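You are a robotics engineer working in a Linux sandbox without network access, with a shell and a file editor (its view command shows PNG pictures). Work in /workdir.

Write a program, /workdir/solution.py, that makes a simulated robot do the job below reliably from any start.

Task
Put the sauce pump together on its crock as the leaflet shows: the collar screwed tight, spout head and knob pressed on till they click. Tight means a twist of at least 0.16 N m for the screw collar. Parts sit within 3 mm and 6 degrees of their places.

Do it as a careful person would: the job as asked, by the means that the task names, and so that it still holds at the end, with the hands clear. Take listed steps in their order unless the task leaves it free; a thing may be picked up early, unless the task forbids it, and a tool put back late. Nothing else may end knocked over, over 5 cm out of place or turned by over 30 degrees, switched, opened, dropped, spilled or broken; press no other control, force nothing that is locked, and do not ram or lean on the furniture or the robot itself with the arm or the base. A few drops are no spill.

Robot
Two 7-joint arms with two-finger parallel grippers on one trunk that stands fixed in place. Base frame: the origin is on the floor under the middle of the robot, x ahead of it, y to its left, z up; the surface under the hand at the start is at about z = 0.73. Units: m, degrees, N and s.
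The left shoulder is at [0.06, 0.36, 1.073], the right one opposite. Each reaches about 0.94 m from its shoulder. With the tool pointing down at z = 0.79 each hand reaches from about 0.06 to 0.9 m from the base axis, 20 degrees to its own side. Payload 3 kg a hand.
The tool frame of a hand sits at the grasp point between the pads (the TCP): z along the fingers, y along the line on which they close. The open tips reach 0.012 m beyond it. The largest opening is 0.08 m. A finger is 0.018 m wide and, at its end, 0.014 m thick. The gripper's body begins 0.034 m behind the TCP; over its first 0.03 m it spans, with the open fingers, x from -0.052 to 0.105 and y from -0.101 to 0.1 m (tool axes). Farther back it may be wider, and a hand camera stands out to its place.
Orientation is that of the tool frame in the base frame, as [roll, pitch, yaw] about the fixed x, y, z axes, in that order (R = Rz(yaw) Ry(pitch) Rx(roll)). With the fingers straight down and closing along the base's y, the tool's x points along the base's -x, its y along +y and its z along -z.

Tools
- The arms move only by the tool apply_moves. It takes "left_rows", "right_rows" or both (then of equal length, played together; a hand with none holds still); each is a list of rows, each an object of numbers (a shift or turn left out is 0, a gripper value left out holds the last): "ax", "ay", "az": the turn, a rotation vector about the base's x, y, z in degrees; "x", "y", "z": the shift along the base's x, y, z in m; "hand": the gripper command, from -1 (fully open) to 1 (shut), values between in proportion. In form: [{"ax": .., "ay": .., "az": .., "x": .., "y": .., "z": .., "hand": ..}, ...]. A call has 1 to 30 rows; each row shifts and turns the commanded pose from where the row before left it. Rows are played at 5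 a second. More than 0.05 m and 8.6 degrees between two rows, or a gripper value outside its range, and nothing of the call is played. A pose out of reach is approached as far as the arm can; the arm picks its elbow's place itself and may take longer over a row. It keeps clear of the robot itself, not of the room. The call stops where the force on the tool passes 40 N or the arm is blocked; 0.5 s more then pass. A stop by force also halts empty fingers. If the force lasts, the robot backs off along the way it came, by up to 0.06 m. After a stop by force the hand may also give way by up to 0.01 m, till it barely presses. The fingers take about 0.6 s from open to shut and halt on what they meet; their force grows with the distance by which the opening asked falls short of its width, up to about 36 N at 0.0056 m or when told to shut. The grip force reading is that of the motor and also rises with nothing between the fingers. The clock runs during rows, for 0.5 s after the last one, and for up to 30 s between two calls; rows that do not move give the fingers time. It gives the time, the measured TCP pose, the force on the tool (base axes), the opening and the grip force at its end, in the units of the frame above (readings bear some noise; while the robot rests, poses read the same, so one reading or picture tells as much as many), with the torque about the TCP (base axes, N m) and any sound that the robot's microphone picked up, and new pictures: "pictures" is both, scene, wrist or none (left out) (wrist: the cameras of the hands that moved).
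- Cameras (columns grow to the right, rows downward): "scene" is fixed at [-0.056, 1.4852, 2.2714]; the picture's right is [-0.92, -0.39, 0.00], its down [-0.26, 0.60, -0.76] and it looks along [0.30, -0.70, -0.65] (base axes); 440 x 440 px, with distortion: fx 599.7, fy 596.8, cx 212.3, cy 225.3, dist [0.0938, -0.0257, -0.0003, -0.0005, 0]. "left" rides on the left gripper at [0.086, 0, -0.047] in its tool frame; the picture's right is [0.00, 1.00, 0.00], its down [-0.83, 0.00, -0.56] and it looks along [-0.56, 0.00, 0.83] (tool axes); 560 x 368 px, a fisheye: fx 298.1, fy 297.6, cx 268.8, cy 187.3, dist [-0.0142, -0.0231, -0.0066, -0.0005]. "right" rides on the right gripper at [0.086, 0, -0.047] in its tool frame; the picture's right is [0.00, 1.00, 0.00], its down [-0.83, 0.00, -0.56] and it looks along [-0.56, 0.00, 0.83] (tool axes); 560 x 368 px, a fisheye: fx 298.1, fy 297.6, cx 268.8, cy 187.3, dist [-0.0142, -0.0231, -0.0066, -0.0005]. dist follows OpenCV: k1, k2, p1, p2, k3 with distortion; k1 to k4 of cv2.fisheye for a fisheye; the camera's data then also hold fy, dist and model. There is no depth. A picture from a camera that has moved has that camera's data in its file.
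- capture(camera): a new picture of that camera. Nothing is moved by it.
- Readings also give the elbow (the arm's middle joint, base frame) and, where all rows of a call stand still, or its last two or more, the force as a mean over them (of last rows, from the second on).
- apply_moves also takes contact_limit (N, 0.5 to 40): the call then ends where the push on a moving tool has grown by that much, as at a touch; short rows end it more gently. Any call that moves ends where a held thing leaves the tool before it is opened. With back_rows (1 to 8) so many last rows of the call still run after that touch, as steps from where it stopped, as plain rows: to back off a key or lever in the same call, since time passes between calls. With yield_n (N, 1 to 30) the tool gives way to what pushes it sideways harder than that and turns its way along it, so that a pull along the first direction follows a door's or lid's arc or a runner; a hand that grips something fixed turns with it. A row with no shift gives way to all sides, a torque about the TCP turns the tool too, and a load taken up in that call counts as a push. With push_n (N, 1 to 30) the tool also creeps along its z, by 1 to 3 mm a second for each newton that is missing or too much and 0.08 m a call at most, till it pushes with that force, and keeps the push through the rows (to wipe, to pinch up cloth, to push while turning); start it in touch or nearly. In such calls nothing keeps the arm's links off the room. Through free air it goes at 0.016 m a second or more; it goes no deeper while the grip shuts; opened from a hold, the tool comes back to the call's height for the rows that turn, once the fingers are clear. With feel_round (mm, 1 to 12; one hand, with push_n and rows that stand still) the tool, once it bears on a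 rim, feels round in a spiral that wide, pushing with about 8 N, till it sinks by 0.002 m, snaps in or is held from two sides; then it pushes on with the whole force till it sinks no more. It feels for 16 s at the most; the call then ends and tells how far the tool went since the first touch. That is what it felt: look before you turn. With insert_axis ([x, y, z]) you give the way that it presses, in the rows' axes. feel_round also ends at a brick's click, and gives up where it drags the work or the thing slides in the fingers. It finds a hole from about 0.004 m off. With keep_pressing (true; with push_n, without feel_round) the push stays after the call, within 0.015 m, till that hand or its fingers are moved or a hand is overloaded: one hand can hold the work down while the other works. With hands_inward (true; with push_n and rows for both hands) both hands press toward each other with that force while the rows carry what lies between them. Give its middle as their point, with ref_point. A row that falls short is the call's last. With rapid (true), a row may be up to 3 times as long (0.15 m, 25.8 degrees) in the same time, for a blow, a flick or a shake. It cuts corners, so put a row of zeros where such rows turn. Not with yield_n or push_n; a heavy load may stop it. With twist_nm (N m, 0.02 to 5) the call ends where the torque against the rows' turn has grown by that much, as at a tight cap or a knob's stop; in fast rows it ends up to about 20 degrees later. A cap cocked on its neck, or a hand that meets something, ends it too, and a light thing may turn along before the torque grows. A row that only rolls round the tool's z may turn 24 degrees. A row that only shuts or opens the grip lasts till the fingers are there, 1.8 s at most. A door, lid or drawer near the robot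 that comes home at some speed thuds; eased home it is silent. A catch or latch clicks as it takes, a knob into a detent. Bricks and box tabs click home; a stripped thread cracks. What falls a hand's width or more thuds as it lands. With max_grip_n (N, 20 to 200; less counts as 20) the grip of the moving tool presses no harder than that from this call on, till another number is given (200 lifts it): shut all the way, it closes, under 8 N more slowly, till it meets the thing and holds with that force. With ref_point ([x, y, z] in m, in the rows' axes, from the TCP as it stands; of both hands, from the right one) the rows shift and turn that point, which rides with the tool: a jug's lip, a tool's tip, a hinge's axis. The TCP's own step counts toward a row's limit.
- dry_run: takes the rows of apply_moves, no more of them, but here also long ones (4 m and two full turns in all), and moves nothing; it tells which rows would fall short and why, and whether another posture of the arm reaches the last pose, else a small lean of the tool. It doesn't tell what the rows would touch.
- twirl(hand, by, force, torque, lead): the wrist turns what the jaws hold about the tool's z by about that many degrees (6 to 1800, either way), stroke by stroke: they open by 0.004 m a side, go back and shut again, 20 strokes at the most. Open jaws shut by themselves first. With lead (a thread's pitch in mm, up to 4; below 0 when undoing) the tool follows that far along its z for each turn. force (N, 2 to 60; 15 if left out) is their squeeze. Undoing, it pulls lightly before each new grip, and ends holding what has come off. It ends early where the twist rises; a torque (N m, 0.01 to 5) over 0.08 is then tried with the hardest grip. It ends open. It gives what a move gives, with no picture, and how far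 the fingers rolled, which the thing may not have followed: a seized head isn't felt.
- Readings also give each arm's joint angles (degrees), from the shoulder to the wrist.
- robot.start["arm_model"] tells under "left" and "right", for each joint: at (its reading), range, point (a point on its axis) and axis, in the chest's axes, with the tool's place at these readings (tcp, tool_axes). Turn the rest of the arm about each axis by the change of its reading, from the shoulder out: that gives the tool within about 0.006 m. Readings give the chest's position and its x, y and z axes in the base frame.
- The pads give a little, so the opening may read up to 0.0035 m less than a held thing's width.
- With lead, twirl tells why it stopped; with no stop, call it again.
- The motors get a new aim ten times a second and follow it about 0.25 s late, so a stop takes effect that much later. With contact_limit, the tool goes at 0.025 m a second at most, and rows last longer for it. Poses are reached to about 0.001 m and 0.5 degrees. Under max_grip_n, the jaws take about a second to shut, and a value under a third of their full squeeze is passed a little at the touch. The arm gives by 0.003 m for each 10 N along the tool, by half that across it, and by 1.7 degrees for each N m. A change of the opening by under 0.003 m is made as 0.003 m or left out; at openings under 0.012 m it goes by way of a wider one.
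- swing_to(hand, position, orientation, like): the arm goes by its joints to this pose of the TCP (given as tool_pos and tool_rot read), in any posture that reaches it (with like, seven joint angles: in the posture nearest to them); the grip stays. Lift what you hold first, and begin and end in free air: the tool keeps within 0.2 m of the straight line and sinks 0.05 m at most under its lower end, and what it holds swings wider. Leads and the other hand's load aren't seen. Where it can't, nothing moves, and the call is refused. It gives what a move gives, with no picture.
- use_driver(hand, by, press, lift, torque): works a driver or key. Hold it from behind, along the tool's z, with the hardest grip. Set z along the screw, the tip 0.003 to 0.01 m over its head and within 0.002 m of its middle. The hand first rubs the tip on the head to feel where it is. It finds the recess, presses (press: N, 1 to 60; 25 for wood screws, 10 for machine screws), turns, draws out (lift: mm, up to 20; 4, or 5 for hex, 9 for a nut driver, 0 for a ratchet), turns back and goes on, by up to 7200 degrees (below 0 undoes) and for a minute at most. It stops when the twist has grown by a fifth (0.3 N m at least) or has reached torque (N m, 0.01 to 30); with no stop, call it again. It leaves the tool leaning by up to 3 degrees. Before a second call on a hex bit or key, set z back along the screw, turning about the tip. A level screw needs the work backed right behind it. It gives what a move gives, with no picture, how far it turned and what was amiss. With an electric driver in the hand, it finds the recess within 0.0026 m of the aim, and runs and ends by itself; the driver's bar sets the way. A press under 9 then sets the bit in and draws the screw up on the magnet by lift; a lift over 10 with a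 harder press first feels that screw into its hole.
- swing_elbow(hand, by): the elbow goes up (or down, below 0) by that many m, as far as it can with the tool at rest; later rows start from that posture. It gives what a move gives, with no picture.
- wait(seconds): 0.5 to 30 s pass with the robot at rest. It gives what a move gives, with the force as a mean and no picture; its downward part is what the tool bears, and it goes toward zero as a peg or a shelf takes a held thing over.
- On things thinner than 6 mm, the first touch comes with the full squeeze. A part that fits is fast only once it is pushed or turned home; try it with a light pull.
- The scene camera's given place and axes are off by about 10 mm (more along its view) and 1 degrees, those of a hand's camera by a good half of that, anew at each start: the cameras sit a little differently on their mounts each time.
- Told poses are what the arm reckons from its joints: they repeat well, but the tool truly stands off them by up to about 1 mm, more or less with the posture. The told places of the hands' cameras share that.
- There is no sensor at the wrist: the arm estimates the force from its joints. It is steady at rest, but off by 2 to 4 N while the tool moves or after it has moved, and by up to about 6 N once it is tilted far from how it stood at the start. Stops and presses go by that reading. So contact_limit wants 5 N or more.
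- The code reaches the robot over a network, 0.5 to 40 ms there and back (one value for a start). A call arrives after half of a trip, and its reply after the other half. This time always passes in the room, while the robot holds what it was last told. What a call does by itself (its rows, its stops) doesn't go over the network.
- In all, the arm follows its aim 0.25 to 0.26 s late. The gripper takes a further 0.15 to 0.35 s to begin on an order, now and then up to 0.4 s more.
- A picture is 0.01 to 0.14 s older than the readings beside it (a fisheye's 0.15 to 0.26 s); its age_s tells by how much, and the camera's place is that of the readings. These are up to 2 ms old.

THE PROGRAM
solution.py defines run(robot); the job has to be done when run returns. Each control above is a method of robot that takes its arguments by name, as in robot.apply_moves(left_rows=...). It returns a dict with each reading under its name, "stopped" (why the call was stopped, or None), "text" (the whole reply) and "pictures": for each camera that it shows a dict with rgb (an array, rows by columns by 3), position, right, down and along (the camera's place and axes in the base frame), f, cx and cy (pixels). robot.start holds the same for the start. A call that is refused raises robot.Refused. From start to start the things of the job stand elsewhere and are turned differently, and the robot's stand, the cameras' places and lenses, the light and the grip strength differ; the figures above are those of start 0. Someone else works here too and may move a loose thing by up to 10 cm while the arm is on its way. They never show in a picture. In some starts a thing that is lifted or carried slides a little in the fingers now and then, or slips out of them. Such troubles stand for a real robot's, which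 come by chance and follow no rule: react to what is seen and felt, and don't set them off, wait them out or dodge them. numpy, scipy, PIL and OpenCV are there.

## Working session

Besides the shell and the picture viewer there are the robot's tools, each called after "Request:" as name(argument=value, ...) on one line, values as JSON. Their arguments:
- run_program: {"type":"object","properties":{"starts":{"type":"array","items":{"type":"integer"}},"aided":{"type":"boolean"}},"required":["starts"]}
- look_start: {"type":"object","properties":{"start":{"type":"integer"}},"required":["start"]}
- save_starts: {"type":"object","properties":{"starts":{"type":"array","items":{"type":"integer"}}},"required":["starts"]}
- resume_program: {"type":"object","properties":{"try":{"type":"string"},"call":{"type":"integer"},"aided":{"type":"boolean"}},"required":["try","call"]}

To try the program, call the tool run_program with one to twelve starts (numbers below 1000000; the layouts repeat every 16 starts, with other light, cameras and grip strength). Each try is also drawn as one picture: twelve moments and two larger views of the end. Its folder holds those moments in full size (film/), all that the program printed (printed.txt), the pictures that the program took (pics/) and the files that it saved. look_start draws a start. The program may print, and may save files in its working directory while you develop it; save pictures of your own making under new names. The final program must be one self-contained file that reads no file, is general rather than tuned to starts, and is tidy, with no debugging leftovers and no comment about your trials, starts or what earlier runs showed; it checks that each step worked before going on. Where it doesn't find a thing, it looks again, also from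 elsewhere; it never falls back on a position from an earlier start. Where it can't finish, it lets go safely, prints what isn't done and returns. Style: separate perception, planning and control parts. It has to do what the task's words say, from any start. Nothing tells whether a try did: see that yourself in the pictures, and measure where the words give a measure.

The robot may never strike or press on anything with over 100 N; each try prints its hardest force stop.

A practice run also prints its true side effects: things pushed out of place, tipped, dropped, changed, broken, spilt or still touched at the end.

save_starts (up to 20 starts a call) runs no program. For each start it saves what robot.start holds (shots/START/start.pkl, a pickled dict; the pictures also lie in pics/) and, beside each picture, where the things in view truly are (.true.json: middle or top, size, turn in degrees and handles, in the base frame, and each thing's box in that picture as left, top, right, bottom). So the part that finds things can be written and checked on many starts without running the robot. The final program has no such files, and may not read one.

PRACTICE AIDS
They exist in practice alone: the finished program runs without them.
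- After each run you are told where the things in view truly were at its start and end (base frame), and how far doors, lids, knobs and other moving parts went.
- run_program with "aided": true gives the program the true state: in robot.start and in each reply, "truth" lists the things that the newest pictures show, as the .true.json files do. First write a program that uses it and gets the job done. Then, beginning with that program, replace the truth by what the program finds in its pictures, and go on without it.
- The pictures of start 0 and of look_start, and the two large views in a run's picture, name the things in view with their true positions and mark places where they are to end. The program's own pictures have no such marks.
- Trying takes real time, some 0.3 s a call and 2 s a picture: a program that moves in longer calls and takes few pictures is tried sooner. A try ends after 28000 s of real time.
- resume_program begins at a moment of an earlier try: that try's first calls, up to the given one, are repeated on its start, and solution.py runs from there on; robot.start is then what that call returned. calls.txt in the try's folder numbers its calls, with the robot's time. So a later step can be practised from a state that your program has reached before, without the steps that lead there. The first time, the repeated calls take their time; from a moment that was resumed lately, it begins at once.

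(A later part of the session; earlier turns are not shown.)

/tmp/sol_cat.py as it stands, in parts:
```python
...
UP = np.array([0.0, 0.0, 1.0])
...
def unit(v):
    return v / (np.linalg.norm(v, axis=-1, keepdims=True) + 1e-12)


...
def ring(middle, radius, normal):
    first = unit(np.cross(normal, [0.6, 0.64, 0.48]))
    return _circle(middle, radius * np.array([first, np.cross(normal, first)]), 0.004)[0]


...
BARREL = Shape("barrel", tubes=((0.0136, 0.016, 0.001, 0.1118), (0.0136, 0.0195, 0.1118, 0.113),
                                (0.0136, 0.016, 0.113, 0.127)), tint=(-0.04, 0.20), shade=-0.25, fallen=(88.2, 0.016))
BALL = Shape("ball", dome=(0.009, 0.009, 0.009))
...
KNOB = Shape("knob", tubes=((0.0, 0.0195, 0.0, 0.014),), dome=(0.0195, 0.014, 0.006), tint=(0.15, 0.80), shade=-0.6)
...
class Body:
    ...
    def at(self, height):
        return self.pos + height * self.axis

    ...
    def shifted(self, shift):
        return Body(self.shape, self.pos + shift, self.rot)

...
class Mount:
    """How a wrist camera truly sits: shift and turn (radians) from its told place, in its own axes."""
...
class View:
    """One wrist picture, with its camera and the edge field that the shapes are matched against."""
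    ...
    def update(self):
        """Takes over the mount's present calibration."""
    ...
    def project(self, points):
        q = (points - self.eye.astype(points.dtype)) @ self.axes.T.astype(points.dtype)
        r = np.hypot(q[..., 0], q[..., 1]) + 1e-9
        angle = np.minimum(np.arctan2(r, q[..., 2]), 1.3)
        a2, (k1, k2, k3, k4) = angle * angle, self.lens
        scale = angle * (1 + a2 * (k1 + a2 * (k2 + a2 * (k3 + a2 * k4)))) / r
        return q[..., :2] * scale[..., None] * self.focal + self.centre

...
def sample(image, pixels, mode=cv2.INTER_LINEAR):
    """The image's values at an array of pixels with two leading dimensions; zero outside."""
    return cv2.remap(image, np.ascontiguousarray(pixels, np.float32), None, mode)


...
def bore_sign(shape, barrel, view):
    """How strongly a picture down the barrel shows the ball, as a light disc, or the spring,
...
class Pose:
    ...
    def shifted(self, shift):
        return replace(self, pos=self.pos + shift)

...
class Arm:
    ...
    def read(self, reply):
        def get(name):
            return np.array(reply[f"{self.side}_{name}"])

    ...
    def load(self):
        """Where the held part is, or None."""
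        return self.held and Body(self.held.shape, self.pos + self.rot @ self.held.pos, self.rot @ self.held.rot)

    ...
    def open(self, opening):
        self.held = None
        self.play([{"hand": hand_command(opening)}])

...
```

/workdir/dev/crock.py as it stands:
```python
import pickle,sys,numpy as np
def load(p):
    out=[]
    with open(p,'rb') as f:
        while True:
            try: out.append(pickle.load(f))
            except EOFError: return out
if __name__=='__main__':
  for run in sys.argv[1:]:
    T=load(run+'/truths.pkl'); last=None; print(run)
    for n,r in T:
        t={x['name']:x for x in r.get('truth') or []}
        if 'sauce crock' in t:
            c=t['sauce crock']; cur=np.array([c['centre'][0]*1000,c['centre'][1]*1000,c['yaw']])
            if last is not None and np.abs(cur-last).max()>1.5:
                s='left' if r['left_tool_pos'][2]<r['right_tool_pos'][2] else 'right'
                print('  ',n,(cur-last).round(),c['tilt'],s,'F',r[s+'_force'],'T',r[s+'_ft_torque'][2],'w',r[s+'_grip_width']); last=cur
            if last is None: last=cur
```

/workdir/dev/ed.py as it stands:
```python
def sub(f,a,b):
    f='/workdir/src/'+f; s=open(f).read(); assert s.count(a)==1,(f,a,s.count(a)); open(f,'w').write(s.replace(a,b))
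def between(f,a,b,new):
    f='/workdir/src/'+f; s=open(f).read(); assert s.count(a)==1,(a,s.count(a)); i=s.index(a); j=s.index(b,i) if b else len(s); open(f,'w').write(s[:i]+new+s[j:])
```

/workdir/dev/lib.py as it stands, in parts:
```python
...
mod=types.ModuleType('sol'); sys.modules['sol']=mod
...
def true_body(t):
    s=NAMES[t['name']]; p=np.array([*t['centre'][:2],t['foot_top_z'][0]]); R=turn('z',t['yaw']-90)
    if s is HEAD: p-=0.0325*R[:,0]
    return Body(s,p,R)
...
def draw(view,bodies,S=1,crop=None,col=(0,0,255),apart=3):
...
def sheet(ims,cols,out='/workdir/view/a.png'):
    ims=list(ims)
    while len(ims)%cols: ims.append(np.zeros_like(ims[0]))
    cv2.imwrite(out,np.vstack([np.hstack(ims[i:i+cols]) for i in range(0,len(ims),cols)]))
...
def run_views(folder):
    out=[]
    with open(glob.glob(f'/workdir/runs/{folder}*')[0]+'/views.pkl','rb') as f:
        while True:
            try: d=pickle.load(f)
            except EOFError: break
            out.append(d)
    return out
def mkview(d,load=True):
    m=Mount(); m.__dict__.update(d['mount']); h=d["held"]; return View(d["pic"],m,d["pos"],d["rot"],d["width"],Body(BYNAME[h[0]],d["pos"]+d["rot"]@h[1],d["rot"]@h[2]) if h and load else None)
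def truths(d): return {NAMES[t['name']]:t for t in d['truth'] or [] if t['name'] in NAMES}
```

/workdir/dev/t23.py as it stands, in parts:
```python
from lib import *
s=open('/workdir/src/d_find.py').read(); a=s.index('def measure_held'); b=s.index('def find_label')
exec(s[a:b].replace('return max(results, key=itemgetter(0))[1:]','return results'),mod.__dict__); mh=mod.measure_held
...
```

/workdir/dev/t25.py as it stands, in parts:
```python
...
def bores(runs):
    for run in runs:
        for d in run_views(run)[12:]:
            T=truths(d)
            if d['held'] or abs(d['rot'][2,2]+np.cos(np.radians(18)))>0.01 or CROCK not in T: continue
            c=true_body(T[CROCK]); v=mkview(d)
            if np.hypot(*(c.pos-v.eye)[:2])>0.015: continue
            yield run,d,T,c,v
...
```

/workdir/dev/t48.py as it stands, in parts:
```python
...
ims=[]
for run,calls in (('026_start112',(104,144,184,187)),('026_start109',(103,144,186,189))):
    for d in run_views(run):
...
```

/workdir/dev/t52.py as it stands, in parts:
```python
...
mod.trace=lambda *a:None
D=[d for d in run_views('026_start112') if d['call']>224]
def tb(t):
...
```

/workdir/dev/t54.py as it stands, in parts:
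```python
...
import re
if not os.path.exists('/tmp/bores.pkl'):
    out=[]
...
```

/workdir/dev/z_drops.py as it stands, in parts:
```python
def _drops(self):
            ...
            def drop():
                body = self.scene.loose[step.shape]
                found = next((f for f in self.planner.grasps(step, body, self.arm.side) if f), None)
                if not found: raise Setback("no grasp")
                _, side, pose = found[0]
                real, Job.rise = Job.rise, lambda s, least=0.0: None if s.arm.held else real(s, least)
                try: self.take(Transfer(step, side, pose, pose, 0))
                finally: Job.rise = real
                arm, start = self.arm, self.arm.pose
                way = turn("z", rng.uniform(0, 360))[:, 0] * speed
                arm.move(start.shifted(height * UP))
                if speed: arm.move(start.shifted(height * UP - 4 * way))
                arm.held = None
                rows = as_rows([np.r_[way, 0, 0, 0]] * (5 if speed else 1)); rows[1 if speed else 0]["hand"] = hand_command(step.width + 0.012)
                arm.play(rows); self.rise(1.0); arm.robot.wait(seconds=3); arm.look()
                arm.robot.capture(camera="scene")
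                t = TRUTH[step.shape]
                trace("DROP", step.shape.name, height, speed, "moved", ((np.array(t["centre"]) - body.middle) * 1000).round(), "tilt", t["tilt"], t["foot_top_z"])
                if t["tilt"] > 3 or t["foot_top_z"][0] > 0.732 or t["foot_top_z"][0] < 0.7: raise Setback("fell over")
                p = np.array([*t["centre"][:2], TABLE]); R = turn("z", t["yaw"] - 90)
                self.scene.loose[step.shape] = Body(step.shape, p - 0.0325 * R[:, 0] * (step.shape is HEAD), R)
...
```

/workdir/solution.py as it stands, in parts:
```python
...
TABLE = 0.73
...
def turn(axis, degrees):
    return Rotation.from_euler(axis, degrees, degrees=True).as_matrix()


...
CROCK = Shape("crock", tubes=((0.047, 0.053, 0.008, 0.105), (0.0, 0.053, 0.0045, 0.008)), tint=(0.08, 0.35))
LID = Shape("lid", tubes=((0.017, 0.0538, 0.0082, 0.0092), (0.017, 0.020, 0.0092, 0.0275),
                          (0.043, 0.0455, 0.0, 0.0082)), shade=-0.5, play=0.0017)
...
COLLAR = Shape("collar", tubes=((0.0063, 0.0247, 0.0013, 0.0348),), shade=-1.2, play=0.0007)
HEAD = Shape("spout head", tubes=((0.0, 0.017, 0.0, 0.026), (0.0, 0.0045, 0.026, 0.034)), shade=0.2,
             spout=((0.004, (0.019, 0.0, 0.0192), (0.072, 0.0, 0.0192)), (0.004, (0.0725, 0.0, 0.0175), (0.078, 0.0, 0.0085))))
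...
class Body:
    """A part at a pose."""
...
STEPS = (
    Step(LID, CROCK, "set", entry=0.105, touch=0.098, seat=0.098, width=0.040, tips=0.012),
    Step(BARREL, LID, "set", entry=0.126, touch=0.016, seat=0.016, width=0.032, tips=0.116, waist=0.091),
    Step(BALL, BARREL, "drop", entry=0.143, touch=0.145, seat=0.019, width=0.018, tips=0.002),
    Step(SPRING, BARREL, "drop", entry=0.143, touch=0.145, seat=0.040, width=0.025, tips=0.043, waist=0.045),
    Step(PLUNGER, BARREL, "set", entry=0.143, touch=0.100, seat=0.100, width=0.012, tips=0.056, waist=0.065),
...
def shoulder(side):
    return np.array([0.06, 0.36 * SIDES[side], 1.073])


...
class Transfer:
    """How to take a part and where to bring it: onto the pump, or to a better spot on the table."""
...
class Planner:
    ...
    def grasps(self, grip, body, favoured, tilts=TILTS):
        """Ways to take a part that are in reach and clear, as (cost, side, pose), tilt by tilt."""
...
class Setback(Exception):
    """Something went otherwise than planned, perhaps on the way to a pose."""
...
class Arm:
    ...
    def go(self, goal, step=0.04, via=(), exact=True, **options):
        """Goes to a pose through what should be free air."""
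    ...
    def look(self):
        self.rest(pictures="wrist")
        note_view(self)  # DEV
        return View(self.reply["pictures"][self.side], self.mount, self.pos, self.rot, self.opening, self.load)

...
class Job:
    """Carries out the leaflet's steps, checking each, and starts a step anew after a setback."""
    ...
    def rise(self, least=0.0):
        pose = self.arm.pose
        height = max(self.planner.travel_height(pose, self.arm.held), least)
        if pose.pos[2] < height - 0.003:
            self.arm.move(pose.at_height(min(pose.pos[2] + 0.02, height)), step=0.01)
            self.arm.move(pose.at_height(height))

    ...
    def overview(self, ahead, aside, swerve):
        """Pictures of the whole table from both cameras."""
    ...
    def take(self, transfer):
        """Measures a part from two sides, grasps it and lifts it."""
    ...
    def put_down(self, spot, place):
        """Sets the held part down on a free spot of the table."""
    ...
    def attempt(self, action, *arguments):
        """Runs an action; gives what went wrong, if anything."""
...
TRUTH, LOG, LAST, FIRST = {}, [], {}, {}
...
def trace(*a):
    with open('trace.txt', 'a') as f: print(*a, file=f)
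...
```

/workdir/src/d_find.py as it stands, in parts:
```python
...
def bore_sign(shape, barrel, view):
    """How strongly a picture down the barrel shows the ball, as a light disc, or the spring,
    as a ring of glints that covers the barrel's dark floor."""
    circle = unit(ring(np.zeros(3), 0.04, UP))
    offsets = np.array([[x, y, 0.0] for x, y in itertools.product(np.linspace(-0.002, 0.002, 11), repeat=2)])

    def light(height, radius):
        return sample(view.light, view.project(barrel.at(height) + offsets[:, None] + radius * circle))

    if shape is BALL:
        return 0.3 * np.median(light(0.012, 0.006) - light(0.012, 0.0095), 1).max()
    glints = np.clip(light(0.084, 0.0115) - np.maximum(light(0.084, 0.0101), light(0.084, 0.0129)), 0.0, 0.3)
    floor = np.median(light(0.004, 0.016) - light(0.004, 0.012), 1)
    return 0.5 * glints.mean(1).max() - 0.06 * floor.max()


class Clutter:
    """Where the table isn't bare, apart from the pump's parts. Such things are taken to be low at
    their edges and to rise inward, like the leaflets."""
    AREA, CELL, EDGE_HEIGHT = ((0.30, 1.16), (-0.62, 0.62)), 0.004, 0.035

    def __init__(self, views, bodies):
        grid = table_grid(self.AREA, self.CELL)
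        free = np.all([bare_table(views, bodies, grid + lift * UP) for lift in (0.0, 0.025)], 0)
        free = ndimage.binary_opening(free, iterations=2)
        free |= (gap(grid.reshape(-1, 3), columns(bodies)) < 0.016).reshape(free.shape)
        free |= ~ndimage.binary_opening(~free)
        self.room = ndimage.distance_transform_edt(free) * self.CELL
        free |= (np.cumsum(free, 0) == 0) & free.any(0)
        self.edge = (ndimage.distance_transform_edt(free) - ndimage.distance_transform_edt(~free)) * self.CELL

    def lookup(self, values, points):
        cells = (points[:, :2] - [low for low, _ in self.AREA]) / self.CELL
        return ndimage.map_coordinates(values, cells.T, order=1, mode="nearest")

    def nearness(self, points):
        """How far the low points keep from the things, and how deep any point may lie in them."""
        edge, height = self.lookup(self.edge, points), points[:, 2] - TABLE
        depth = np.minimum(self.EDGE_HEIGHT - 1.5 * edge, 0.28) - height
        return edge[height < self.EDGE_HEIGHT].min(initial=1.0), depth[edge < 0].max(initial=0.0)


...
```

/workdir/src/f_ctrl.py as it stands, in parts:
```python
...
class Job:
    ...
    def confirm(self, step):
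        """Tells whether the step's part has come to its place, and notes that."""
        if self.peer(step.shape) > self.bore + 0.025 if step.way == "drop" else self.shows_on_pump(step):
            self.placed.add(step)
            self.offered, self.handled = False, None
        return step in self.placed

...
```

```bash
cd /workdir/dev; cat > t55.py <<'EOF'
from lib import *
R=pickle.load(open('/tmp/bores.pkl','rb'))
ims=[]
for r in ('030_start128','030_start122','026_start109','026_start112','030_start114','024_start108','030_start127','030_start113'):
    for n,e,d in R[r]:
        if n!='ball': continue
        v=mkview(d); T=truths(d); b=true_body(T[BARREL]).shifted(e); c=v.project(b.at(0.012)); cr=(int(c[0])-30,int(c[1])-30,int(c[0])+30,int(c[1])+30)
        im=draw(v,[],3,cr); im=np.clip(im*(110/np.median(im)),0,255).astype('u1'); cv2.putText(im,f"{r[-3:]} {bore_sign(BALL,b,v):.3f}",(2,14),0,0.5,(0,255,255)); ims.append(im)
sheet(ims,8)
EOF
rm -f ../view/a.png; python t55.py
```

```text
(no output)
```

View /workdir/view/a.png

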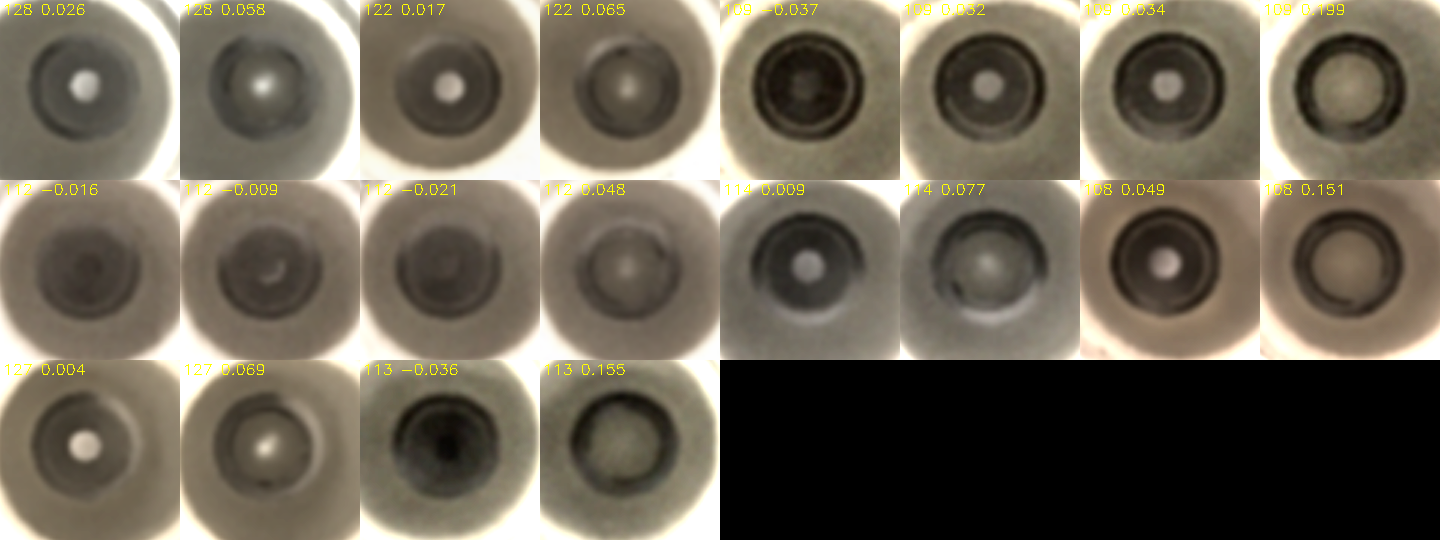

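```bash
cd /workdir/dev; cat > t56.py <<'EOF'
from lib import *
R=pickle.load(open('/tmp/bores.pkl','rb'))
circle = unit(ring(np.zeros(3), 0.04, UP))
offsets = np.array([[x, y, 0.0] for x, y in itertools.product(np.linspace(-0.003, 0.003, 13), repeat=2)])
res={}
for r,items in R.items():
    vals=[]
    for n,e,d in items:
        if n!='ball': continue
        v=mkview(d); T=truths(d); b=true_body(T[BARREL]).shifted(e)
        light=lambda h,rad: sample(v.light, v.project(b.at(h) + offsets[:, None] + rad * circle))
        k=np.mean(light(0.004,0.0148)-light(0.004,0.0128),1).argmax()
        f={}
        for ri in (0.0055,0.0062,0.007):
            for ro in (0.0095,0.0105,0.016):
                f[ri,ro]=np.median(light(0.012,ri)[k]-light(0.012,ro)[k])
        vals.append(f)
    if len(vals)>1:
        for key in vals[0]: res.setdefault(key,[]).append([x[key] for x in vals])
for key,L in res.items():
    print(key,'change',np.sort([l[-1]-l[-2] for l in L])[:5].round(2),'noise',np.round([np.ptp(l[:-1]) for l in L if len(l)>2],2),'before max',round(max(max(l[:-1]) for l in L),2),'after min',round(min(l[-1] for l in L),2))
EOF
python t56.py
```

```text
(0.0055, 0.0095) change [0.21 0.26 0.27 0.29 0.3 ] noise [0.07 0.03] before max 0.02 after min 0.15
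(0.0055, 0.0105) change [0.07 0.26 0.28 0.33 0.33] noise [0.24 0.01] before max 0.1 after min 0.17
(0.0055, 0.016) change [0.13 0.15 0.21 0.25 0.29] noise [0.4  0.03] before max -0.31 after min -0.29
(0.0062, 0.0095) change [0.17 0.22 0.25 0.26 0.26] noise [0.05 0.03] before max -0.03 after min 0.13
(0.0062, 0.0105) change [0.11 0.25 0.27 0.29 0.33] noise [0.26 0.01] before max 0.04 after min 0.14
(0.0062, 0.016) change [0.12 0.16 0.21 0.24 0.26] noise [0.45 0.05] before max -0.33 after min -0.31
(0.007, 0.0095) change [0.12 0.18 0.19 0.21 0.22] noise [0.04 0.02] before max -0.03 after min 0.08
(0.007, 0.0105) change [0.12 0.2  0.21 0.24 0.3 ] noise [0.27 0.01] before max -0.02 after min 0.1
(0.007, 0.016) change [0.09 0.11 0.15 0.16 0.21] noise [0.47 0.04] before max -0.35 after min -0.35
```

```bash
cd /workdir/dev; python - <<'EOF'
from ed import *
between('d_find.py','    offsets = np.array([[x, y, 0.0] for x, y in itertools.product(np.linspace(-0.002, 0.002, 11)','class Clutter','''    offsets = np.array([[x, y, 0.0] for x, y in itertools.product(np.linspace(-0.0025, 0.0025, 13), repeat=2)])

    def light(height, radius):
        return sample(view.light, view.project(barrel.at(height) + offsets[:, None] + radius * circle))

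    if shape is BALL:
        middle = (light(0.004, 0.0148) - light(0.004, 0.0128)).mean(1).argmax()
        return np.median((light(0.012, 0.0058) - light(0.012, 0.0095))[middle])
    glints = np.clip(light(0.084, 0.0115) - np.maximum(light(0.084, 0.0101), light(0.084, 0.0129)), 0.0, 0.3)
    floor = np.median(light(0.004, 0.016) - light(0.004, 0.012), 1)
    return 2 * glints.mean(1).max() - 0.25 * floor.max()


''')
sub('f_ctrl.py','self.bore + 0.025','self.bore + 0.09')
EOF
python t54.py | tail -n +5 | paste - - | sed 's/0\././g'
```

```text
100  b-.104 b.429 s-.093 s.333	104  b-.078 b.253 s-.104 s.217
105  b-.094 b.269 s-.109 s.195	106  b-.094 b.317 s-.101 s.176
107  b-.138 b.580 s-.135 s.292	108  b-.098 b.456 s-.134 s.073
109  b-.396 b.568 s-.219 s.079	111  b-.079 b.309 s-.117 s.231
111  b-.068 b.239 s-.123 s-.122 s.221	109  b-.146 b-.149 b-.128 b.612 s-.194 s.119
112  b-.090 b-.089 b-.110 b.148 s-.061	113  b-.213 b.379 s-.188 s.135
114  b-.082 b.206 s-.091 s.267	115  b-.202 b.449 s-.154 s.209
117  b-.030 b.201 s-.093 s.344	118  b-.119 b.507 s-.140 s.205
119  b-.289 b.523 s-.182 s.018 s.037	121  b-.089 b.346 s-.146 s.181
122  b-.065 b.227 s-.120 s.151	123  b-.090 b.462 s-.143 s.132
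126  b-.115 b.268 s-.056 s.202	127  b-.079 b.210 s-.040 s.278
128  b-.046 b.173 s-.078 s.341	
```

```bash
cd /workdir; cat > src/z_test.py <<'EOF'

def _lifts(self):
    self.attempt(self.recover, None)
    for step in sorted(STEPS, key=lambda s: s.shape is LID or s.shape is COLLAR) * 4:
        if step.shape not in self.scene.loose: continue
        body = self.scene.loose[step.shape]
        def lift():
            found = next((f for f in self.planner.grasps(step, body, self.arm.side) if f), None)
            if not found: raise Setback("no grasp")
            _, side, pose = found[0]
            self.take(Transfer(step, side, pose, pose, 0))
            start = self.arm.pose
            self.arm.go(replace(start, pos=start.pos - 0.1 * unit(start.pos - shoulder(side)) * [1, 1, 0]))
            self.put_down(body, pose)
        bad = self.attempt(lift)
        if bad:
            self.arm.open(0.08); self.rise(1.0); self.arm.robot.wait(seconds=3); self.arm.look(); self.arm.robot.capture(camera="scene")
        t = TRUTH[step.shape]
        p = np.array([*t["centre"][:2], TABLE]); R = turn("z", t["yaw"] - 90)
        now = Body(step.shape, p - 0.0325 * R[:, 0] * (step.shape is HEAD), R)
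        trace("LIFT", step.shape.name, bad, "moved", ((now.pos - body.pos) * 1000).round()[:2], "tilt", t["tilt"], t["centre"][2])
        self.scene.loose[step.shape] = now
        if t["tilt"] > 3 and step.shape is not BALL or abs(t["centre"][2] - now.middle[2]) > 0.004: del self.scene.loose[step.shape]
    return []
Job.run = _lifts
EOF
cat src/[a-z]_*.py > solution.py; python -m py_compile solution.py
```

```text
(no output)
```

Request:
run_program(starts=[121,126,127,128], aided=true)

```text
start 121: the program ran to its end; ended at 1050 s after 656 calls; force stops 0; side effects: none; picture: runs/031_start121/film.png
truly, at the start (base frame, m): sauce crock middle [0.596, -0.046, 0.782], turned 99.0 degrees; crock lid middle [0.641, 0.145, 0.744], turned -7.0 degrees; pump barrel middle [0.664, -0.256, 0.794], turned -133.0 degrees; valve ball middle [0.573, -0.297, 0.739], turned 53.0 degrees; pump spring middle [0.697, -0.196, 0.76], turned -57.0 degrees; pump plunger middle [0.77, -0.2, 0.774], turned -57.0 degrees; screw collar middle [0.708, 0.002, 0.747], turned 175.0 degrees; spout head middle [0.775, -0.107, 0.747], turned 82.0 degrees; push knob middle [0.528, 0.164, 0.74], turned -75.0 degrees; crank grip middle [0.6, 0.325, 0.752], turned -90.0 degrees; large tier middle [0.56, -0.397, 0.743], turned -90.0 degrees; crank nut middle [0.67, 0.325, 0.741], turned -90.0 degrees; small parts board middle [0.55, -0.187, 0.742], turned -90.0 degrees; fountain basin middle [0.73, -0.382, 0.745], turned -90.0 degrees; tier spacer middle [0.54, -0.527, 0.738], turned -90.0 degrees; churn crank middle [0.55, 0.435, 0.753], turned -90.0 degrees
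truly, at the end (base frame, m): sauce crock middle [0.596, -0.046, 0.782], turned 99.0 degrees; crock lid middle [0.643, 0.148, 0.744], turned -4.0 degrees; pump barrel middle [0.644, -0.196, 0.748], turned 166.0 degrees; valve ball middle [0.57, -0.301, 0.739], turned 52.0 degrees; pump spring middle [0.698, -0.196, 0.76], turned -58.0 degrees; pump plunger middle [0.77, -0.2, 0.774], turned -61.0 degrees; screw collar middle [0.714, 0.0, 0.747], turned 177.0 degrees; spout head middle [0.784, -0.033, 0.747], turned 97.0 degrees; push knob middle [0.518, 0.17, 0.74], turned -68.0 degrees; leaflet middle [0.939, -0.027, 0.863], turned -90.0 degrees; small parts board middle [0.55, -0.187, 0.742], turned -90.0 degrees; crank nut middle [0.67, 0.325, 0.741], turned -90.0 degrees; crank grip middle [0.6, 0.325, 0.752], turned -90.0 degrees; churn crank middle [0.55, 0.435, 0.753], turned -90.0 degrees; fountain basin middle [0.73, -0.382, 0.745], turned -90.0 degrees; can lid middle [0.65, 0.43, 0.743], turned -90.0 degrees
Setback: the spout head isn't where it was
Setback: the barrel slipped out of the fingers
Setback: the knob slipped out of the fingers
Setback: the barrel slipped out of the fingers
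Setback: the lid slipped out of the fingers
The pump is put together.

start 126: the program ran to its end; ended at 1076 s after 643 calls; force stops 0; side effects: none; picture: runs/031_start126/film.png
truly, at the start (base frame, m): sauce crock middle [0.702, 0.1, 0.782], turned -93.0 degrees; crock lid middle [0.785, 0.265, 0.744], turned -49.0 degrees; pump barrel middle [0.537, -0.107, 0.794], turned -67.0 degrees; valve ball middle [0.553, 0.267, 0.739], turned 91.0 degrees; pump spring middle [0.763, -0.002, 0.76], turned -119.0 degrees; pump plunger middle [0.727, -0.087, 0.774], turned -138.0 degrees; screw collar middle [0.635, 0.211, 0.747], turned -22.0 degrees; spout head middle [0.809, 0.118, 0.747], turned -171.0 degrees; push knob middle [0.61, 0.292, 0.74], turned -21.0 degrees; large tier middle [0.61, -0.247, 0.743], turned -90.0 degrees; small parts board middle [0.6, -0.038, 0.742], turned -90.0 degrees; crank grip middle [0.65, 0.475, 0.752], turned -90.0 degrees; tier spacer middle [0.59, -0.378, 0.738], turned -90.0 degrees; fountain basin middle [0.78, -0.233, 0.745], turned -90.0 degrees; crank nut middle [0.72, 0.475, 0.741], turned -90.0 degrees; fountain base middle [0.74, -0.417, 0.772], turned -90.0 degrees
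truly, at the end (base frame, m): sauce crock middle [0.702, 0.1, 0.782], turned -93.0 degrees; crock lid middle [0.785, 0.266, 0.744], turned -53.0 degrees; pump barrel middle [0.536, -0.105, 0.794], turned -61.0 degrees; valve ball middle [0.553, 0.266, 0.739], turned 91.0 degrees; pump spring middle [0.763, -0.002, 0.76], turned -118.0 degrees; pump plunger middle [0.725, -0.085, 0.774], turned -136.0 degrees; screw collar middle [0.634, 0.21, 0.747], turned -24.0 degrees; spout head middle [0.809, 0.118, 0.747], turned -171.0 degrees; push knob middle [0.609, 0.293, 0.74], turned -19.0 degrees; small parts board middle [0.6, -0.038, 0.742], turned -90.0 degrees; crank grip middle [0.65, 0.475, 0.752], turned -90.0 degrees; crank nut middle [0.72, 0.475, 0.741], turned -90.0 degrees; leaflet middle [0.987, 0.136, 0.863], turned -92.0 degrees; tier spacer middle [0.59, -0.458, 0.738], turned -90.0 degrees; can lid middle [0.7, 0.58, 0.743], turned -90.0 degrees; churn crank middle [0.6, 0.585, 0.753], turned -90.0 degrees
Setback: no grasp
Setback: no grasp
Setback: no grasp
Setback: no grasp
The pump is put together.

start 127: the program ran to its end; ended at 1150 s after 662 calls; force stops 0; side effects: none; picture: runs/031_start127/film.png
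truly, at the start (base frame, m): sauce crock middle [0.721, -0.011, 0.782], turned -62.0 degrees; crock lid middle [0.727, 0.157, 0.744], turned -103.0 degrees; pump barrel middle [0.735, -0.213, 0.794], turned -124.0 degrees; valve ball middle [0.643, -0.127, 0.739], turned -86.0 degrees; pump spring middle [0.6, 0.07, 0.76], turned -64.0 degrees; pump plunger middle [0.838, -0.267, 0.774], turned 19.0 degrees; screw collar middle [0.501, -0.037, 0.747], turned 77.0 degrees; spout head middle [0.739, -0.142, 0.747], turned -77.0 degrees; push knob middle [0.613, 0.132, 0.74], turned -43.0 degrees; small parts board middle [0.55, -0.187, 0.742], turned -90.0 degrees; large tier middle [0.56, -0.397, 0.743], turned -90.0 degrees; fountain basin middle [0.73, -0.382, 0.745], turned -90.0 degrees; crank grip middle [0.6, 0.325, 0.752], turned -90.0 degrees; crank nut middle [0.67, 0.325, 0.741], turned -90.0 degrees; tier spacer middle [0.54, -0.527, 0.738], turned -90.0 degrees; fountain base middle [0.69, -0.567, 0.772], turned -90.0 degrees
truly, at the end (base frame, m): sauce crock middle [0.721, -0.011, 0.782], turned -62.0 degrees; crock lid middle [0.727, 0.158, 0.744], turned -100.0 degrees; pump barrel middle [0.735, -0.213, 0.794], turned -123.0 degrees; valve ball middle [0.645, -0.13, 0.739], turned -86.0 degrees; pump spring middle [0.602, 0.069, 0.76], turned -65.0 degrees; pump plunger middle [0.838, -0.267, 0.774], turned 22.0 degrees; screw collar middle [0.579, -0.01, 0.747], turned 168.0 degrees; spout head middle [0.739, -0.142, 0.747], turned -77.0 degrees; push knob middle [0.617, 0.131, 0.74], turned -36.0 degrees; small parts board middle [0.55, -0.187, 0.742], turned -90.0 degrees; tier spacer middle [0.54, -0.527, 0.738], turned -90.0 degrees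; large tier middle [0.56, -0.397, 0.743], turned -90.0 degrees; tier spacer middle [0.54, -0.607, 0.738], turned -90.0 degrees; crank grip middle [0.6, 0.325, 0.752], turned -90.0 degrees
Setback: no grasp
Setback: no grasp
Setback: no grasp
Setback: no grasp
Setback: the collar slipped out of the fingers
The pump is put together.

start 128: the program ran to its end; ended at 1063 s after 644 calls; force stops 0; side effects: pump spring on the floor; picture: runs/031_start128/film.png
truly, at the start (base frame, m): sauce crock middle [0.723, -0.07, 0.782], turned -4.0 degrees; crock lid middle [0.763, 0.222, 0.744], turned 38.0 degrees; pump barrel middle [0.66, 0.057, 0.794], turned -87.0 degrees; valve ball middle [0.863, -0.159, 0.739], turned 121.0 degrees; pump spring middle [0.53, -0.123, 0.76], turned 54.0 degrees; pump plunger middle [0.582, -0.047, 0.774], turned 165.0 degrees; screw collar middle [0.624, 0.195, 0.747], turned -126.0 degrees; spout head middle [0.555, 0.079, 0.747], turned -118.0 degrees; push knob middle [0.764, 0.104, 0.74], turned -103.0 degrees; crank grip middle [0.65, 0.375, 0.752], turned -90.0 degrees; crank nut middle [0.72, 0.375, 0.741], turned -90.0 degrees; small parts board middle [0.6, -0.137, 0.742], turned -90.0 degrees; large tier middle [0.61, -0.347, 0.743], turned -90.0 degrees; churn crank middle [0.6, 0.485, 0.753], turned -90.0 degrees; can lid middle [0.7, 0.48, 0.743], turned -90.0 degrees; fountain basin middle [0.78, -0.332, 0.745], turned -90.0 degrees
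truly, at the end (base frame, m): sauce crock middle [0.723, -0.07, 0.782], turned -4.0 degrees; crock lid middle [0.766, 0.218, 0.744], turned 33.0 degrees; pump barrel middle [0.663, 0.058, 0.794], turned -92.0 degrees; valve ball middle [0.866, -0.157, 0.739], turned 122.0 degrees; pump spring middle [0.693, -0.23, 0.013], turned -94.0 degrees; pump plunger middle [0.581, -0.046, 0.774], turned 165.0 degrees; screw collar middle [0.625, 0.194, 0.747], turned -125.0 degrees; spout head middle [0.556, 0.082, 0.747], turned -118.0 degrees; push knob middle [0.766, 0.103, 0.74], turned -108.0 degrees; crank grip middle [0.65, 0.375, 0.752], turned -90.0 degrees; crank nut middle [0.72, 0.375, 0.741], turned -90.0 degrees; can lid middle [0.7, 0.48, 0.743], turned -90.0 degrees; churn crank middle [0.6, 0.485, 0.753], turned -90.0 degrees; small parts board middle [0.601, -0.137, 0.742], turned -89.0 degrees; tier spacer middle [0.59, -0.477, 0.738], turned -90.0 degrees; tier spacer middle [0.59, -0.557, 0.738], turned -90.0 degrees
Setback: the lid slipped out of the fingers
Setback: the spring slipped out of the fingers
Setback: the lid slipped out of the fingers
The pump is put together.
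```

```bash
cd /workdir; cp src/z_test.py dev/z_lifts.py; grep -h "SLIP\|LIFT.*slipped\|left the tool" runs/031_*/trace.txt | sed 's/; the commanded.*//' | cut -c1-130; grep -c "LIFT" runs/031_*/trace.txt; cd dev; python - <<'EOF'
from lib import *
from crock import load
import re
for run in sorted(glob.glob('/workdir/runs/031*')):
    tr=open(run+'/trace.txt').read(); T=dict(load(run+'/truths.pkl'))
    for c in re.findall(r'call (\d+) t=\S+ stopped.*left the tool',tr):
        c=int(c)
        if run.endswith('128'):
          for k in range(c-1,c+3):
            r=T[k]; s='left' if r['left_tool_pos'][2]<r['right_tool_pos'][2] else 'right'
            print(k,r['time_s'],r[s+'_tool_pos'],r[s+'_grip_width'],[(t['name'][-6:],t['centre'],t['tilt']) for t in r.get('truth') or [] if t['name'] in ('pump spring',)])
EOF
```

```text
   >> call 353 t=586.8 stopped in row 7 (right hand): the held thing left the tool
SLIP [ 0.665636   -0.25769156  0.74371123] 0.0195 0.0305
LIFT barrel the barrel slipped out of the fingers moved [0. 0.] tilt 0 0.794
   >> call 451 t=734.1 stopped in row 4 (right hand): the held thing left the tool
SLIP [0.52837666 0.16393633 0.88269875] 0.0 0.0392
LIFT knob the knob slipped out of the fingers moved [-12.   5.] tilt 0 0.74
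   >> call 512 t=829.9 stopped in row 3 (right hand): the held thing left the tool
SLIP [ 0.5721057  -0.27278137  0.88040322] 0.0 0.0304
LIFT barrel the barrel slipped out of the fingers moved [-22.  62.] tilt 88 0.748
   >> call 628 t=1009.4 stopped in row 4 (right hand): the held thing left the tool
SLIP [0.64267498 0.14703904 0.8520006 ] 0.0 0.0385
LIFT lid the lid slipped out of the fingers moved [0. 2.] tilt 0 0.744
   >> call 654 t=1141.6 stopped in row 4 (left hand): the held thing left the tool
SLIP [ 0.50215439 -0.03556238  0.85970211] 0.0 0.0496
LIFT collar the collar slipped out of the fingers moved [76. 26.] tilt 180 0.747
   >> call 160 t=292.7 stopped in row 4 (left hand): the held thing left the tool
SLIP [0.7629763  0.22112137 0.85201436] 0.0 0.0393
LIFT lid the lid slipped out of the fingers moved [6. 5.] tilt 0 0.744
   >> call 241 t=417.8 stopped in row 4 (right hand): the held thing left the tool
SLIP [ 0.53029838 -0.12216304  0.88199976] 0.0 0.0246
LIFT spring the spring slipped out of the fingers moved [ 163. -108.] tilt 90 0.013
   >> call 472 t=788.5 stopped in row 4 (left hand): the held thing left the tool
SLIP [0.76741482 0.22488624 0.8524988 ] 0.0 0.0387
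LIFT lid the lid slipped out of the fingers moved [-3. -7.] tilt 0 0.744
runs/031_start121/trace.txt:32
runs/031_start126/trace.txt:32
runs/031_start127/trace.txt:32
runs/031_start128/trace.txt:30
159 291.4 [0.7623, 0.2212, 0.7742] 0.0393 [('spring', [0.53, -0.122, 0.76], 0)]
160 292.7 [0.763, 0.2211, 0.8761] 0.0 [('spring', [0.53, -0.122, 0.76], 0)]Traceback (most recent call last):
  File "<stdin>", line 10, in <module>
KeyError: 'left_tool_pos'
```

```bash
cd /workdir; tail -qn1 runs/029_*/calls.txt runs/031_start121/calls.txt runs/031_start127/calls.txt; cat > src/z_test.py <<'EOF'

def _views(self):
    self.scene.pump = [Body(CROCK, np.array([0.7, 0, TABLE + 0.08]))]
    self.planner.scene.clutter = None
    self.overview(0.0, 0.0, 0)
    return []
Job.run = _views
EOF
cat src/[a-z]_*.py > solution.py
```

```text
282 462.0 s apply_moves
336 538.4 s apply_moves
273 433.5 s apply_moves
656 1050.1 s apply_moves
662 1149.8 s capture
```

Request:
resume_program(try="029_start2", call=282, aided=true)

```text
start 2: the program ran to its end; ended at 522 s after 26 calls; force stops 0; side effects: none; picture: runs/032_start2/film.png
truly, at the start (base frame, m): sauce crock middle [0.761, 0.058, 0.782], turned 141.0 degrees; crock lid middle [0.77, 0.22, 0.744], turned -114.0 degrees; pump barrel middle [0.845, -0.075, 0.794], turned 61.0 degrees; valve ball middle [0.56, 0.072, 0.739], turned -13.0 degrees; pump spring middle [0.67, -0.105, 0.76], turned 134.0 degrees; pump plunger middle [0.786, -0.19, 0.774], turned 71.0 degrees; screw collar middle [0.582, 0.177, 0.747], turned -108.0 degrees; spout head middle [0.729, -0.149, 0.747], turned 172.0 degrees; push knob middle [0.559, -0.015, 0.74], turned 25.0 degrees; small parts board middle [0.6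, -0.137, 0.742], turned -90.0 degrees; large tier middle [0.61, -0.347, 0.743], turned -90.0 degrees; crank grip middle [0.65, 0.375, 0.752], turned -90.0 degrees; crank nut middle [0.72, 0.375, 0.741], turned -90.0 degrees; tier spacer middle [0.59, -0.477, 0.738], turned -90.0 degrees; fountain basin middle [0.78, -0.332, 0.745], turned -90.0 degrees
truly, at the end (base frame, m): sauce crock middle [0.761, 0.058, 0.782], turned 141.0 degrees; crock lid middle [0.78, 0.261, 0.744], turned -115.0 degrees; pump barrel middle [0.845, -0.075, 0.794], turned 61.0 degrees; valve ball middle [0.56, 0.072, 0.739], turned -13.0 degrees; pump spring middle [0.881, 0.022, 0.743], turned -151.0 degrees; pump plunger middle [0.829, -0.24, 0.74], turned 36.0 degrees; screw collar middle [0.611, 0.276, 0.747], turned 76.0 degrees; spout head middle [0.706, -0.138, 0.742], turned -104.0 degrees; push knob middle [0.55, -0.011, 0.74], turned 28.0 degrees; small parts board middle [0.6, -0.137, 0.742], turned -90.0 degrees; leaflet middle [1.001, 0.022, 0.863], turned -91.0 degrees; churn crank middle [0.6, 0.485, 0.753], turned -90.0 degrees; large tier middle [0.61, -0.347, 0.743], turned -90.0 degrees; fountain basin middle [0.78, -0.332, 0.745], turned -90.0 degrees; crank grip middle [0.65, 0.375, 0.752], turned -90.0 degrees
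The pump is put together.
```

Request:
resume_program(try="029_start7", call=336, aided=true)

```text
start 7: the program ran to its end; ended at 593 s after 26 calls; force stops 0; side effects: none; picture: runs/033_start7/film.png
truly, at the start (base frame, m): sauce crock middle [0.621, 0.119, 0.782], turned -14.0 degrees; crock lid middle [0.767, 0.311, 0.744], turned 73.0 degrees; pump barrel middle [0.752, 0.195, 0.794], turned 21.0 degrees; valve ball middle [0.757, -0.14, 0.739], turned -127.0 degrees; pump spring middle [0.485, -0.112, 0.76], turned 1.0 degrees; pump plunger middle [0.583, 0.014, 0.774], turned -102.0 degrees; screw collar middle [0.491, 0.201, 0.747], turned 6.0 degrees; spout head middle [0.723, -0.01, 0.747], turned 55.0 degrees; push knob middle [0.639, 0.241, 0.74], turned -94.0 degrees; small parts board middle [0.55, -0.088, 0.742], turned -90.0 degrees; crank grip middle [0.6, 0.425, 0.752], turned -90.0 degrees; fountain basin middle [0.73, -0.283, 0.745], turned -90.0 degrees; large tier middle [0.56, -0.297, 0.743], turned -90.0 degrees; crank nut middle [0.67, 0.425, 0.741], turned -90.0 degrees; leaflet middle [0.942, -0.022, 0.863], turned -93.0 degrees; churn crank middle [0.55, 0.535, 0.753], turned -90.0 degrees
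truly, at the end (base frame, m): sauce crock middle [0.621, 0.119, 0.782], turned -14.0 degrees; crock lid middle [0.784, 0.284, 0.744], turned 73.0 degrees; pump barrel middle [0.825, 0.224, 0.748], turned 13.0 degrees; valve ball middle [0.754, -0.147, 0.739], turned -143.0 degrees; pump spring middle [0.474, -0.143, 0.743], turned -18.0 degrees; pump plunger middle [0.604, 0.128, 0.781], turned -127.0 degrees; screw collar middle [0.547, 0.156, 0.747], turned 107.0 degrees; spout head middle [0.725, -0.053, 0.741], turned -102.0 degrees; push knob middle [0.582, 0.243, 0.74], turned -63.0 degrees; small parts board middle [0.55, -0.088, 0.742], turned -90.0 degrees; leaflet middle [0.942, -0.022, 0.863], turned -93.0 degrees; fountain basin middle [0.73, -0.283, 0.745], turned -90.0 degrees; churn crank middle [0.55, 0.535, 0.753], turned -90.0 degrees; large tier middle [0.56, -0.297, 0.743], turned -90.0 degrees; crank grip middle [0.6, 0.425, 0.752], turned -90.0 degrees; can lid middle [0.65, 0.53, 0.743], turned -90.0 degrees
The pump is put together.
```

Request:
resume_program(try="029_start9", call=273, aided=true)

```text
start 9: the program ran to its end; ended at 488 s after 27 calls; force stops 0; side effects: none; picture: runs/034_start9/film.png
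truly, at the start (base frame, m): sauce crock middle [0.596, -0.046, 0.782], turned 99.0 degrees; crock lid middle [0.641, 0.145, 0.744], turned -7.0 degrees; pump barrel middle [0.663, -0.257, 0.794], turned -133.0 degrees; valve ball middle [0.573, -0.297, 0.739], turned 53.0 degrees; pump spring middle [0.697, -0.196, 0.76], turned -57.0 degrees; pump plunger middle [0.77, -0.2, 0.774], turned -57.0 degrees; screw collar middle [0.708, 0.001, 0.747], turned 175.0 degrees; spout head middle [0.775, -0.108, 0.747], turned 82.0 degrees; push knob middle [0.528, 0.164, 0.74], turned -75.0 degrees; small parts board middle [0.55, -0.188, 0.742], turned -90.0 degrees; large tier middle [0.56, -0.397, 0.743], turned -90.0 degrees; fountain basin middle [0.73, -0.383, 0.745], turned -90.0 degrees; tier spacer middle [0.54, -0.528, 0.738], turned -90.0 degrees; crank grip middle [0.6, 0.325, 0.752], turned -90.0 degrees; crank nut middle [0.67, 0.325, 0.741], turned -90.0 degrees; fountain base middle [0.69, -0.567, 0.772], turned -90.0 degrees
truly, at the end (base frame, m): sauce crock middle [0.596, -0.046, 0.782], turned 99.0 degrees; crock lid middle [0.64, 0.065, 0.744], turned -6.0 degrees; pump barrel middle [0.672, -0.301, 0.768], turned -158.0 degrees; valve ball middle [0.544, -0.295, 0.739], turned 110.0 degrees; pump spring middle [0.638, -0.168, 0.743], turned -115.0 degrees; pump plunger middle [0.824, -0.254, 0.74], turned 50.0 degrees; screw collar middle [0.742, 0.007, 0.756], turned 101.0 degrees; spout head middle [0.74, -0.067, 0.747], turned 84.0 degrees; push knob middle [0.555, 0.166, 0.74], turned -74.0 degrees; leaflet middle [0.939, -0.027, 0.863], turned -90.0 degrees; small parts board middle [0.55, -0.188, 0.742], turned -90.0 degrees; churn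 crank middle [0.55, 0.435, 0.753], turned -90.0 degrees; crank grip middle [0.6, 0.325, 0.752], turned -90.0 degrees; crank nut middle [0.67, 0.325, 0.741], turned -90.0 degrees; can lid middle [0.65, 0.43, 0.743], turned -90.0 degrees; churn bridge middle [0.65, 0.54, 0.737], turned 0.0 degrees
The pump is put together.
```

```bash
cd /workdir/dev; cat > fallen.py <<'EOF'
from lib import *
mod.trace=lambda *a:None
CASES={'2':('029_start2','032_start2'),'7':('029_start7','033_start7'),'9':('029_start9','034_start9'),'112':('026_start112',None)}
def case(k):
    a,b=CASES[k]; A=run_views(a); B=run_views(b) if b else [d for d in A if d['call']>224][:12]
    M={}
    for d in A[12:]:
        m=M.setdefault(d['arm'],Mount()); m.__dict__.update(d['mount'])
    mk=lambda d:View(d['pic'],M[d['arm']],d['pos'],d['rot'],d['width'])
    T={}
    for d in B: T.update(truths(d))
    return [mk(d) for d in A[:12]],[mk(d) for d in B[:12]],T
if __name__=='__main__':
    ims=[]
    for k,shapes in (('2',(COLLAR,HEAD,KNOB)),('7',(COLLAR,KNOB,HEAD)),('9',(COLLAR,BARREL))):
        old,new,T=case(k)
        for s in shapes:
            p=np.array(T[s]['centre']); print(k,s.name,T[s]['tilt'],T[s]['yaw'])
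            vs=sorted((v for v in new if 40<v.project(p)[0]<520 and 30<v.project(p)[1]<320 and v.usable[int(v.project(p)[1]),int(v.project(p)[0])]),key=lambda v:np.linalg.norm(v.eye-p))[:4]
            for v in vs:
                c=v.project(p); h=45 if s is not BARREL else 90; ims.append(draw(v,[],180//(2*h),(int(c[0])-h,int(c[1])-h,int(c[0])+h,int(c[1])+h)))
            ims+=[np.zeros_like(ims[0])]*(4-len(vs))
    sheet(ims,8)
EOF
rm -f ../view/a.png; python fallen.py
```

```text
2 collar 180 76.0
2 spout head 90 -104.0
2 knob 0 28.0
7 collar 180 107.0
7 knob 180 -63.0
7 spout head 146 -102.0Traceback (most recent call last):
  File "/workdir/dev/fallen.py", line 16, in <module>
    old,new,T=case(k)
              ~~~~^^^
  File "/workdir/dev/fallen.py", line 12, in case
    return [mk(d) for d in A[:12]],[mk(d) for d in B[:12]],T
            ~~^^^
  File "/workdir/dev/fallen.py", line 9, in <lambda>
    mk=lambda d:View(d['pic'],M[d['arm']],d['pos'],d['rot'],d['width'])
                              ~^^^^^^^^^^
KeyError: 'left'
```

View /workdir/view/a.png

```text
The path /workdir/view/a.png does not exist. Please provide a valid path.
```

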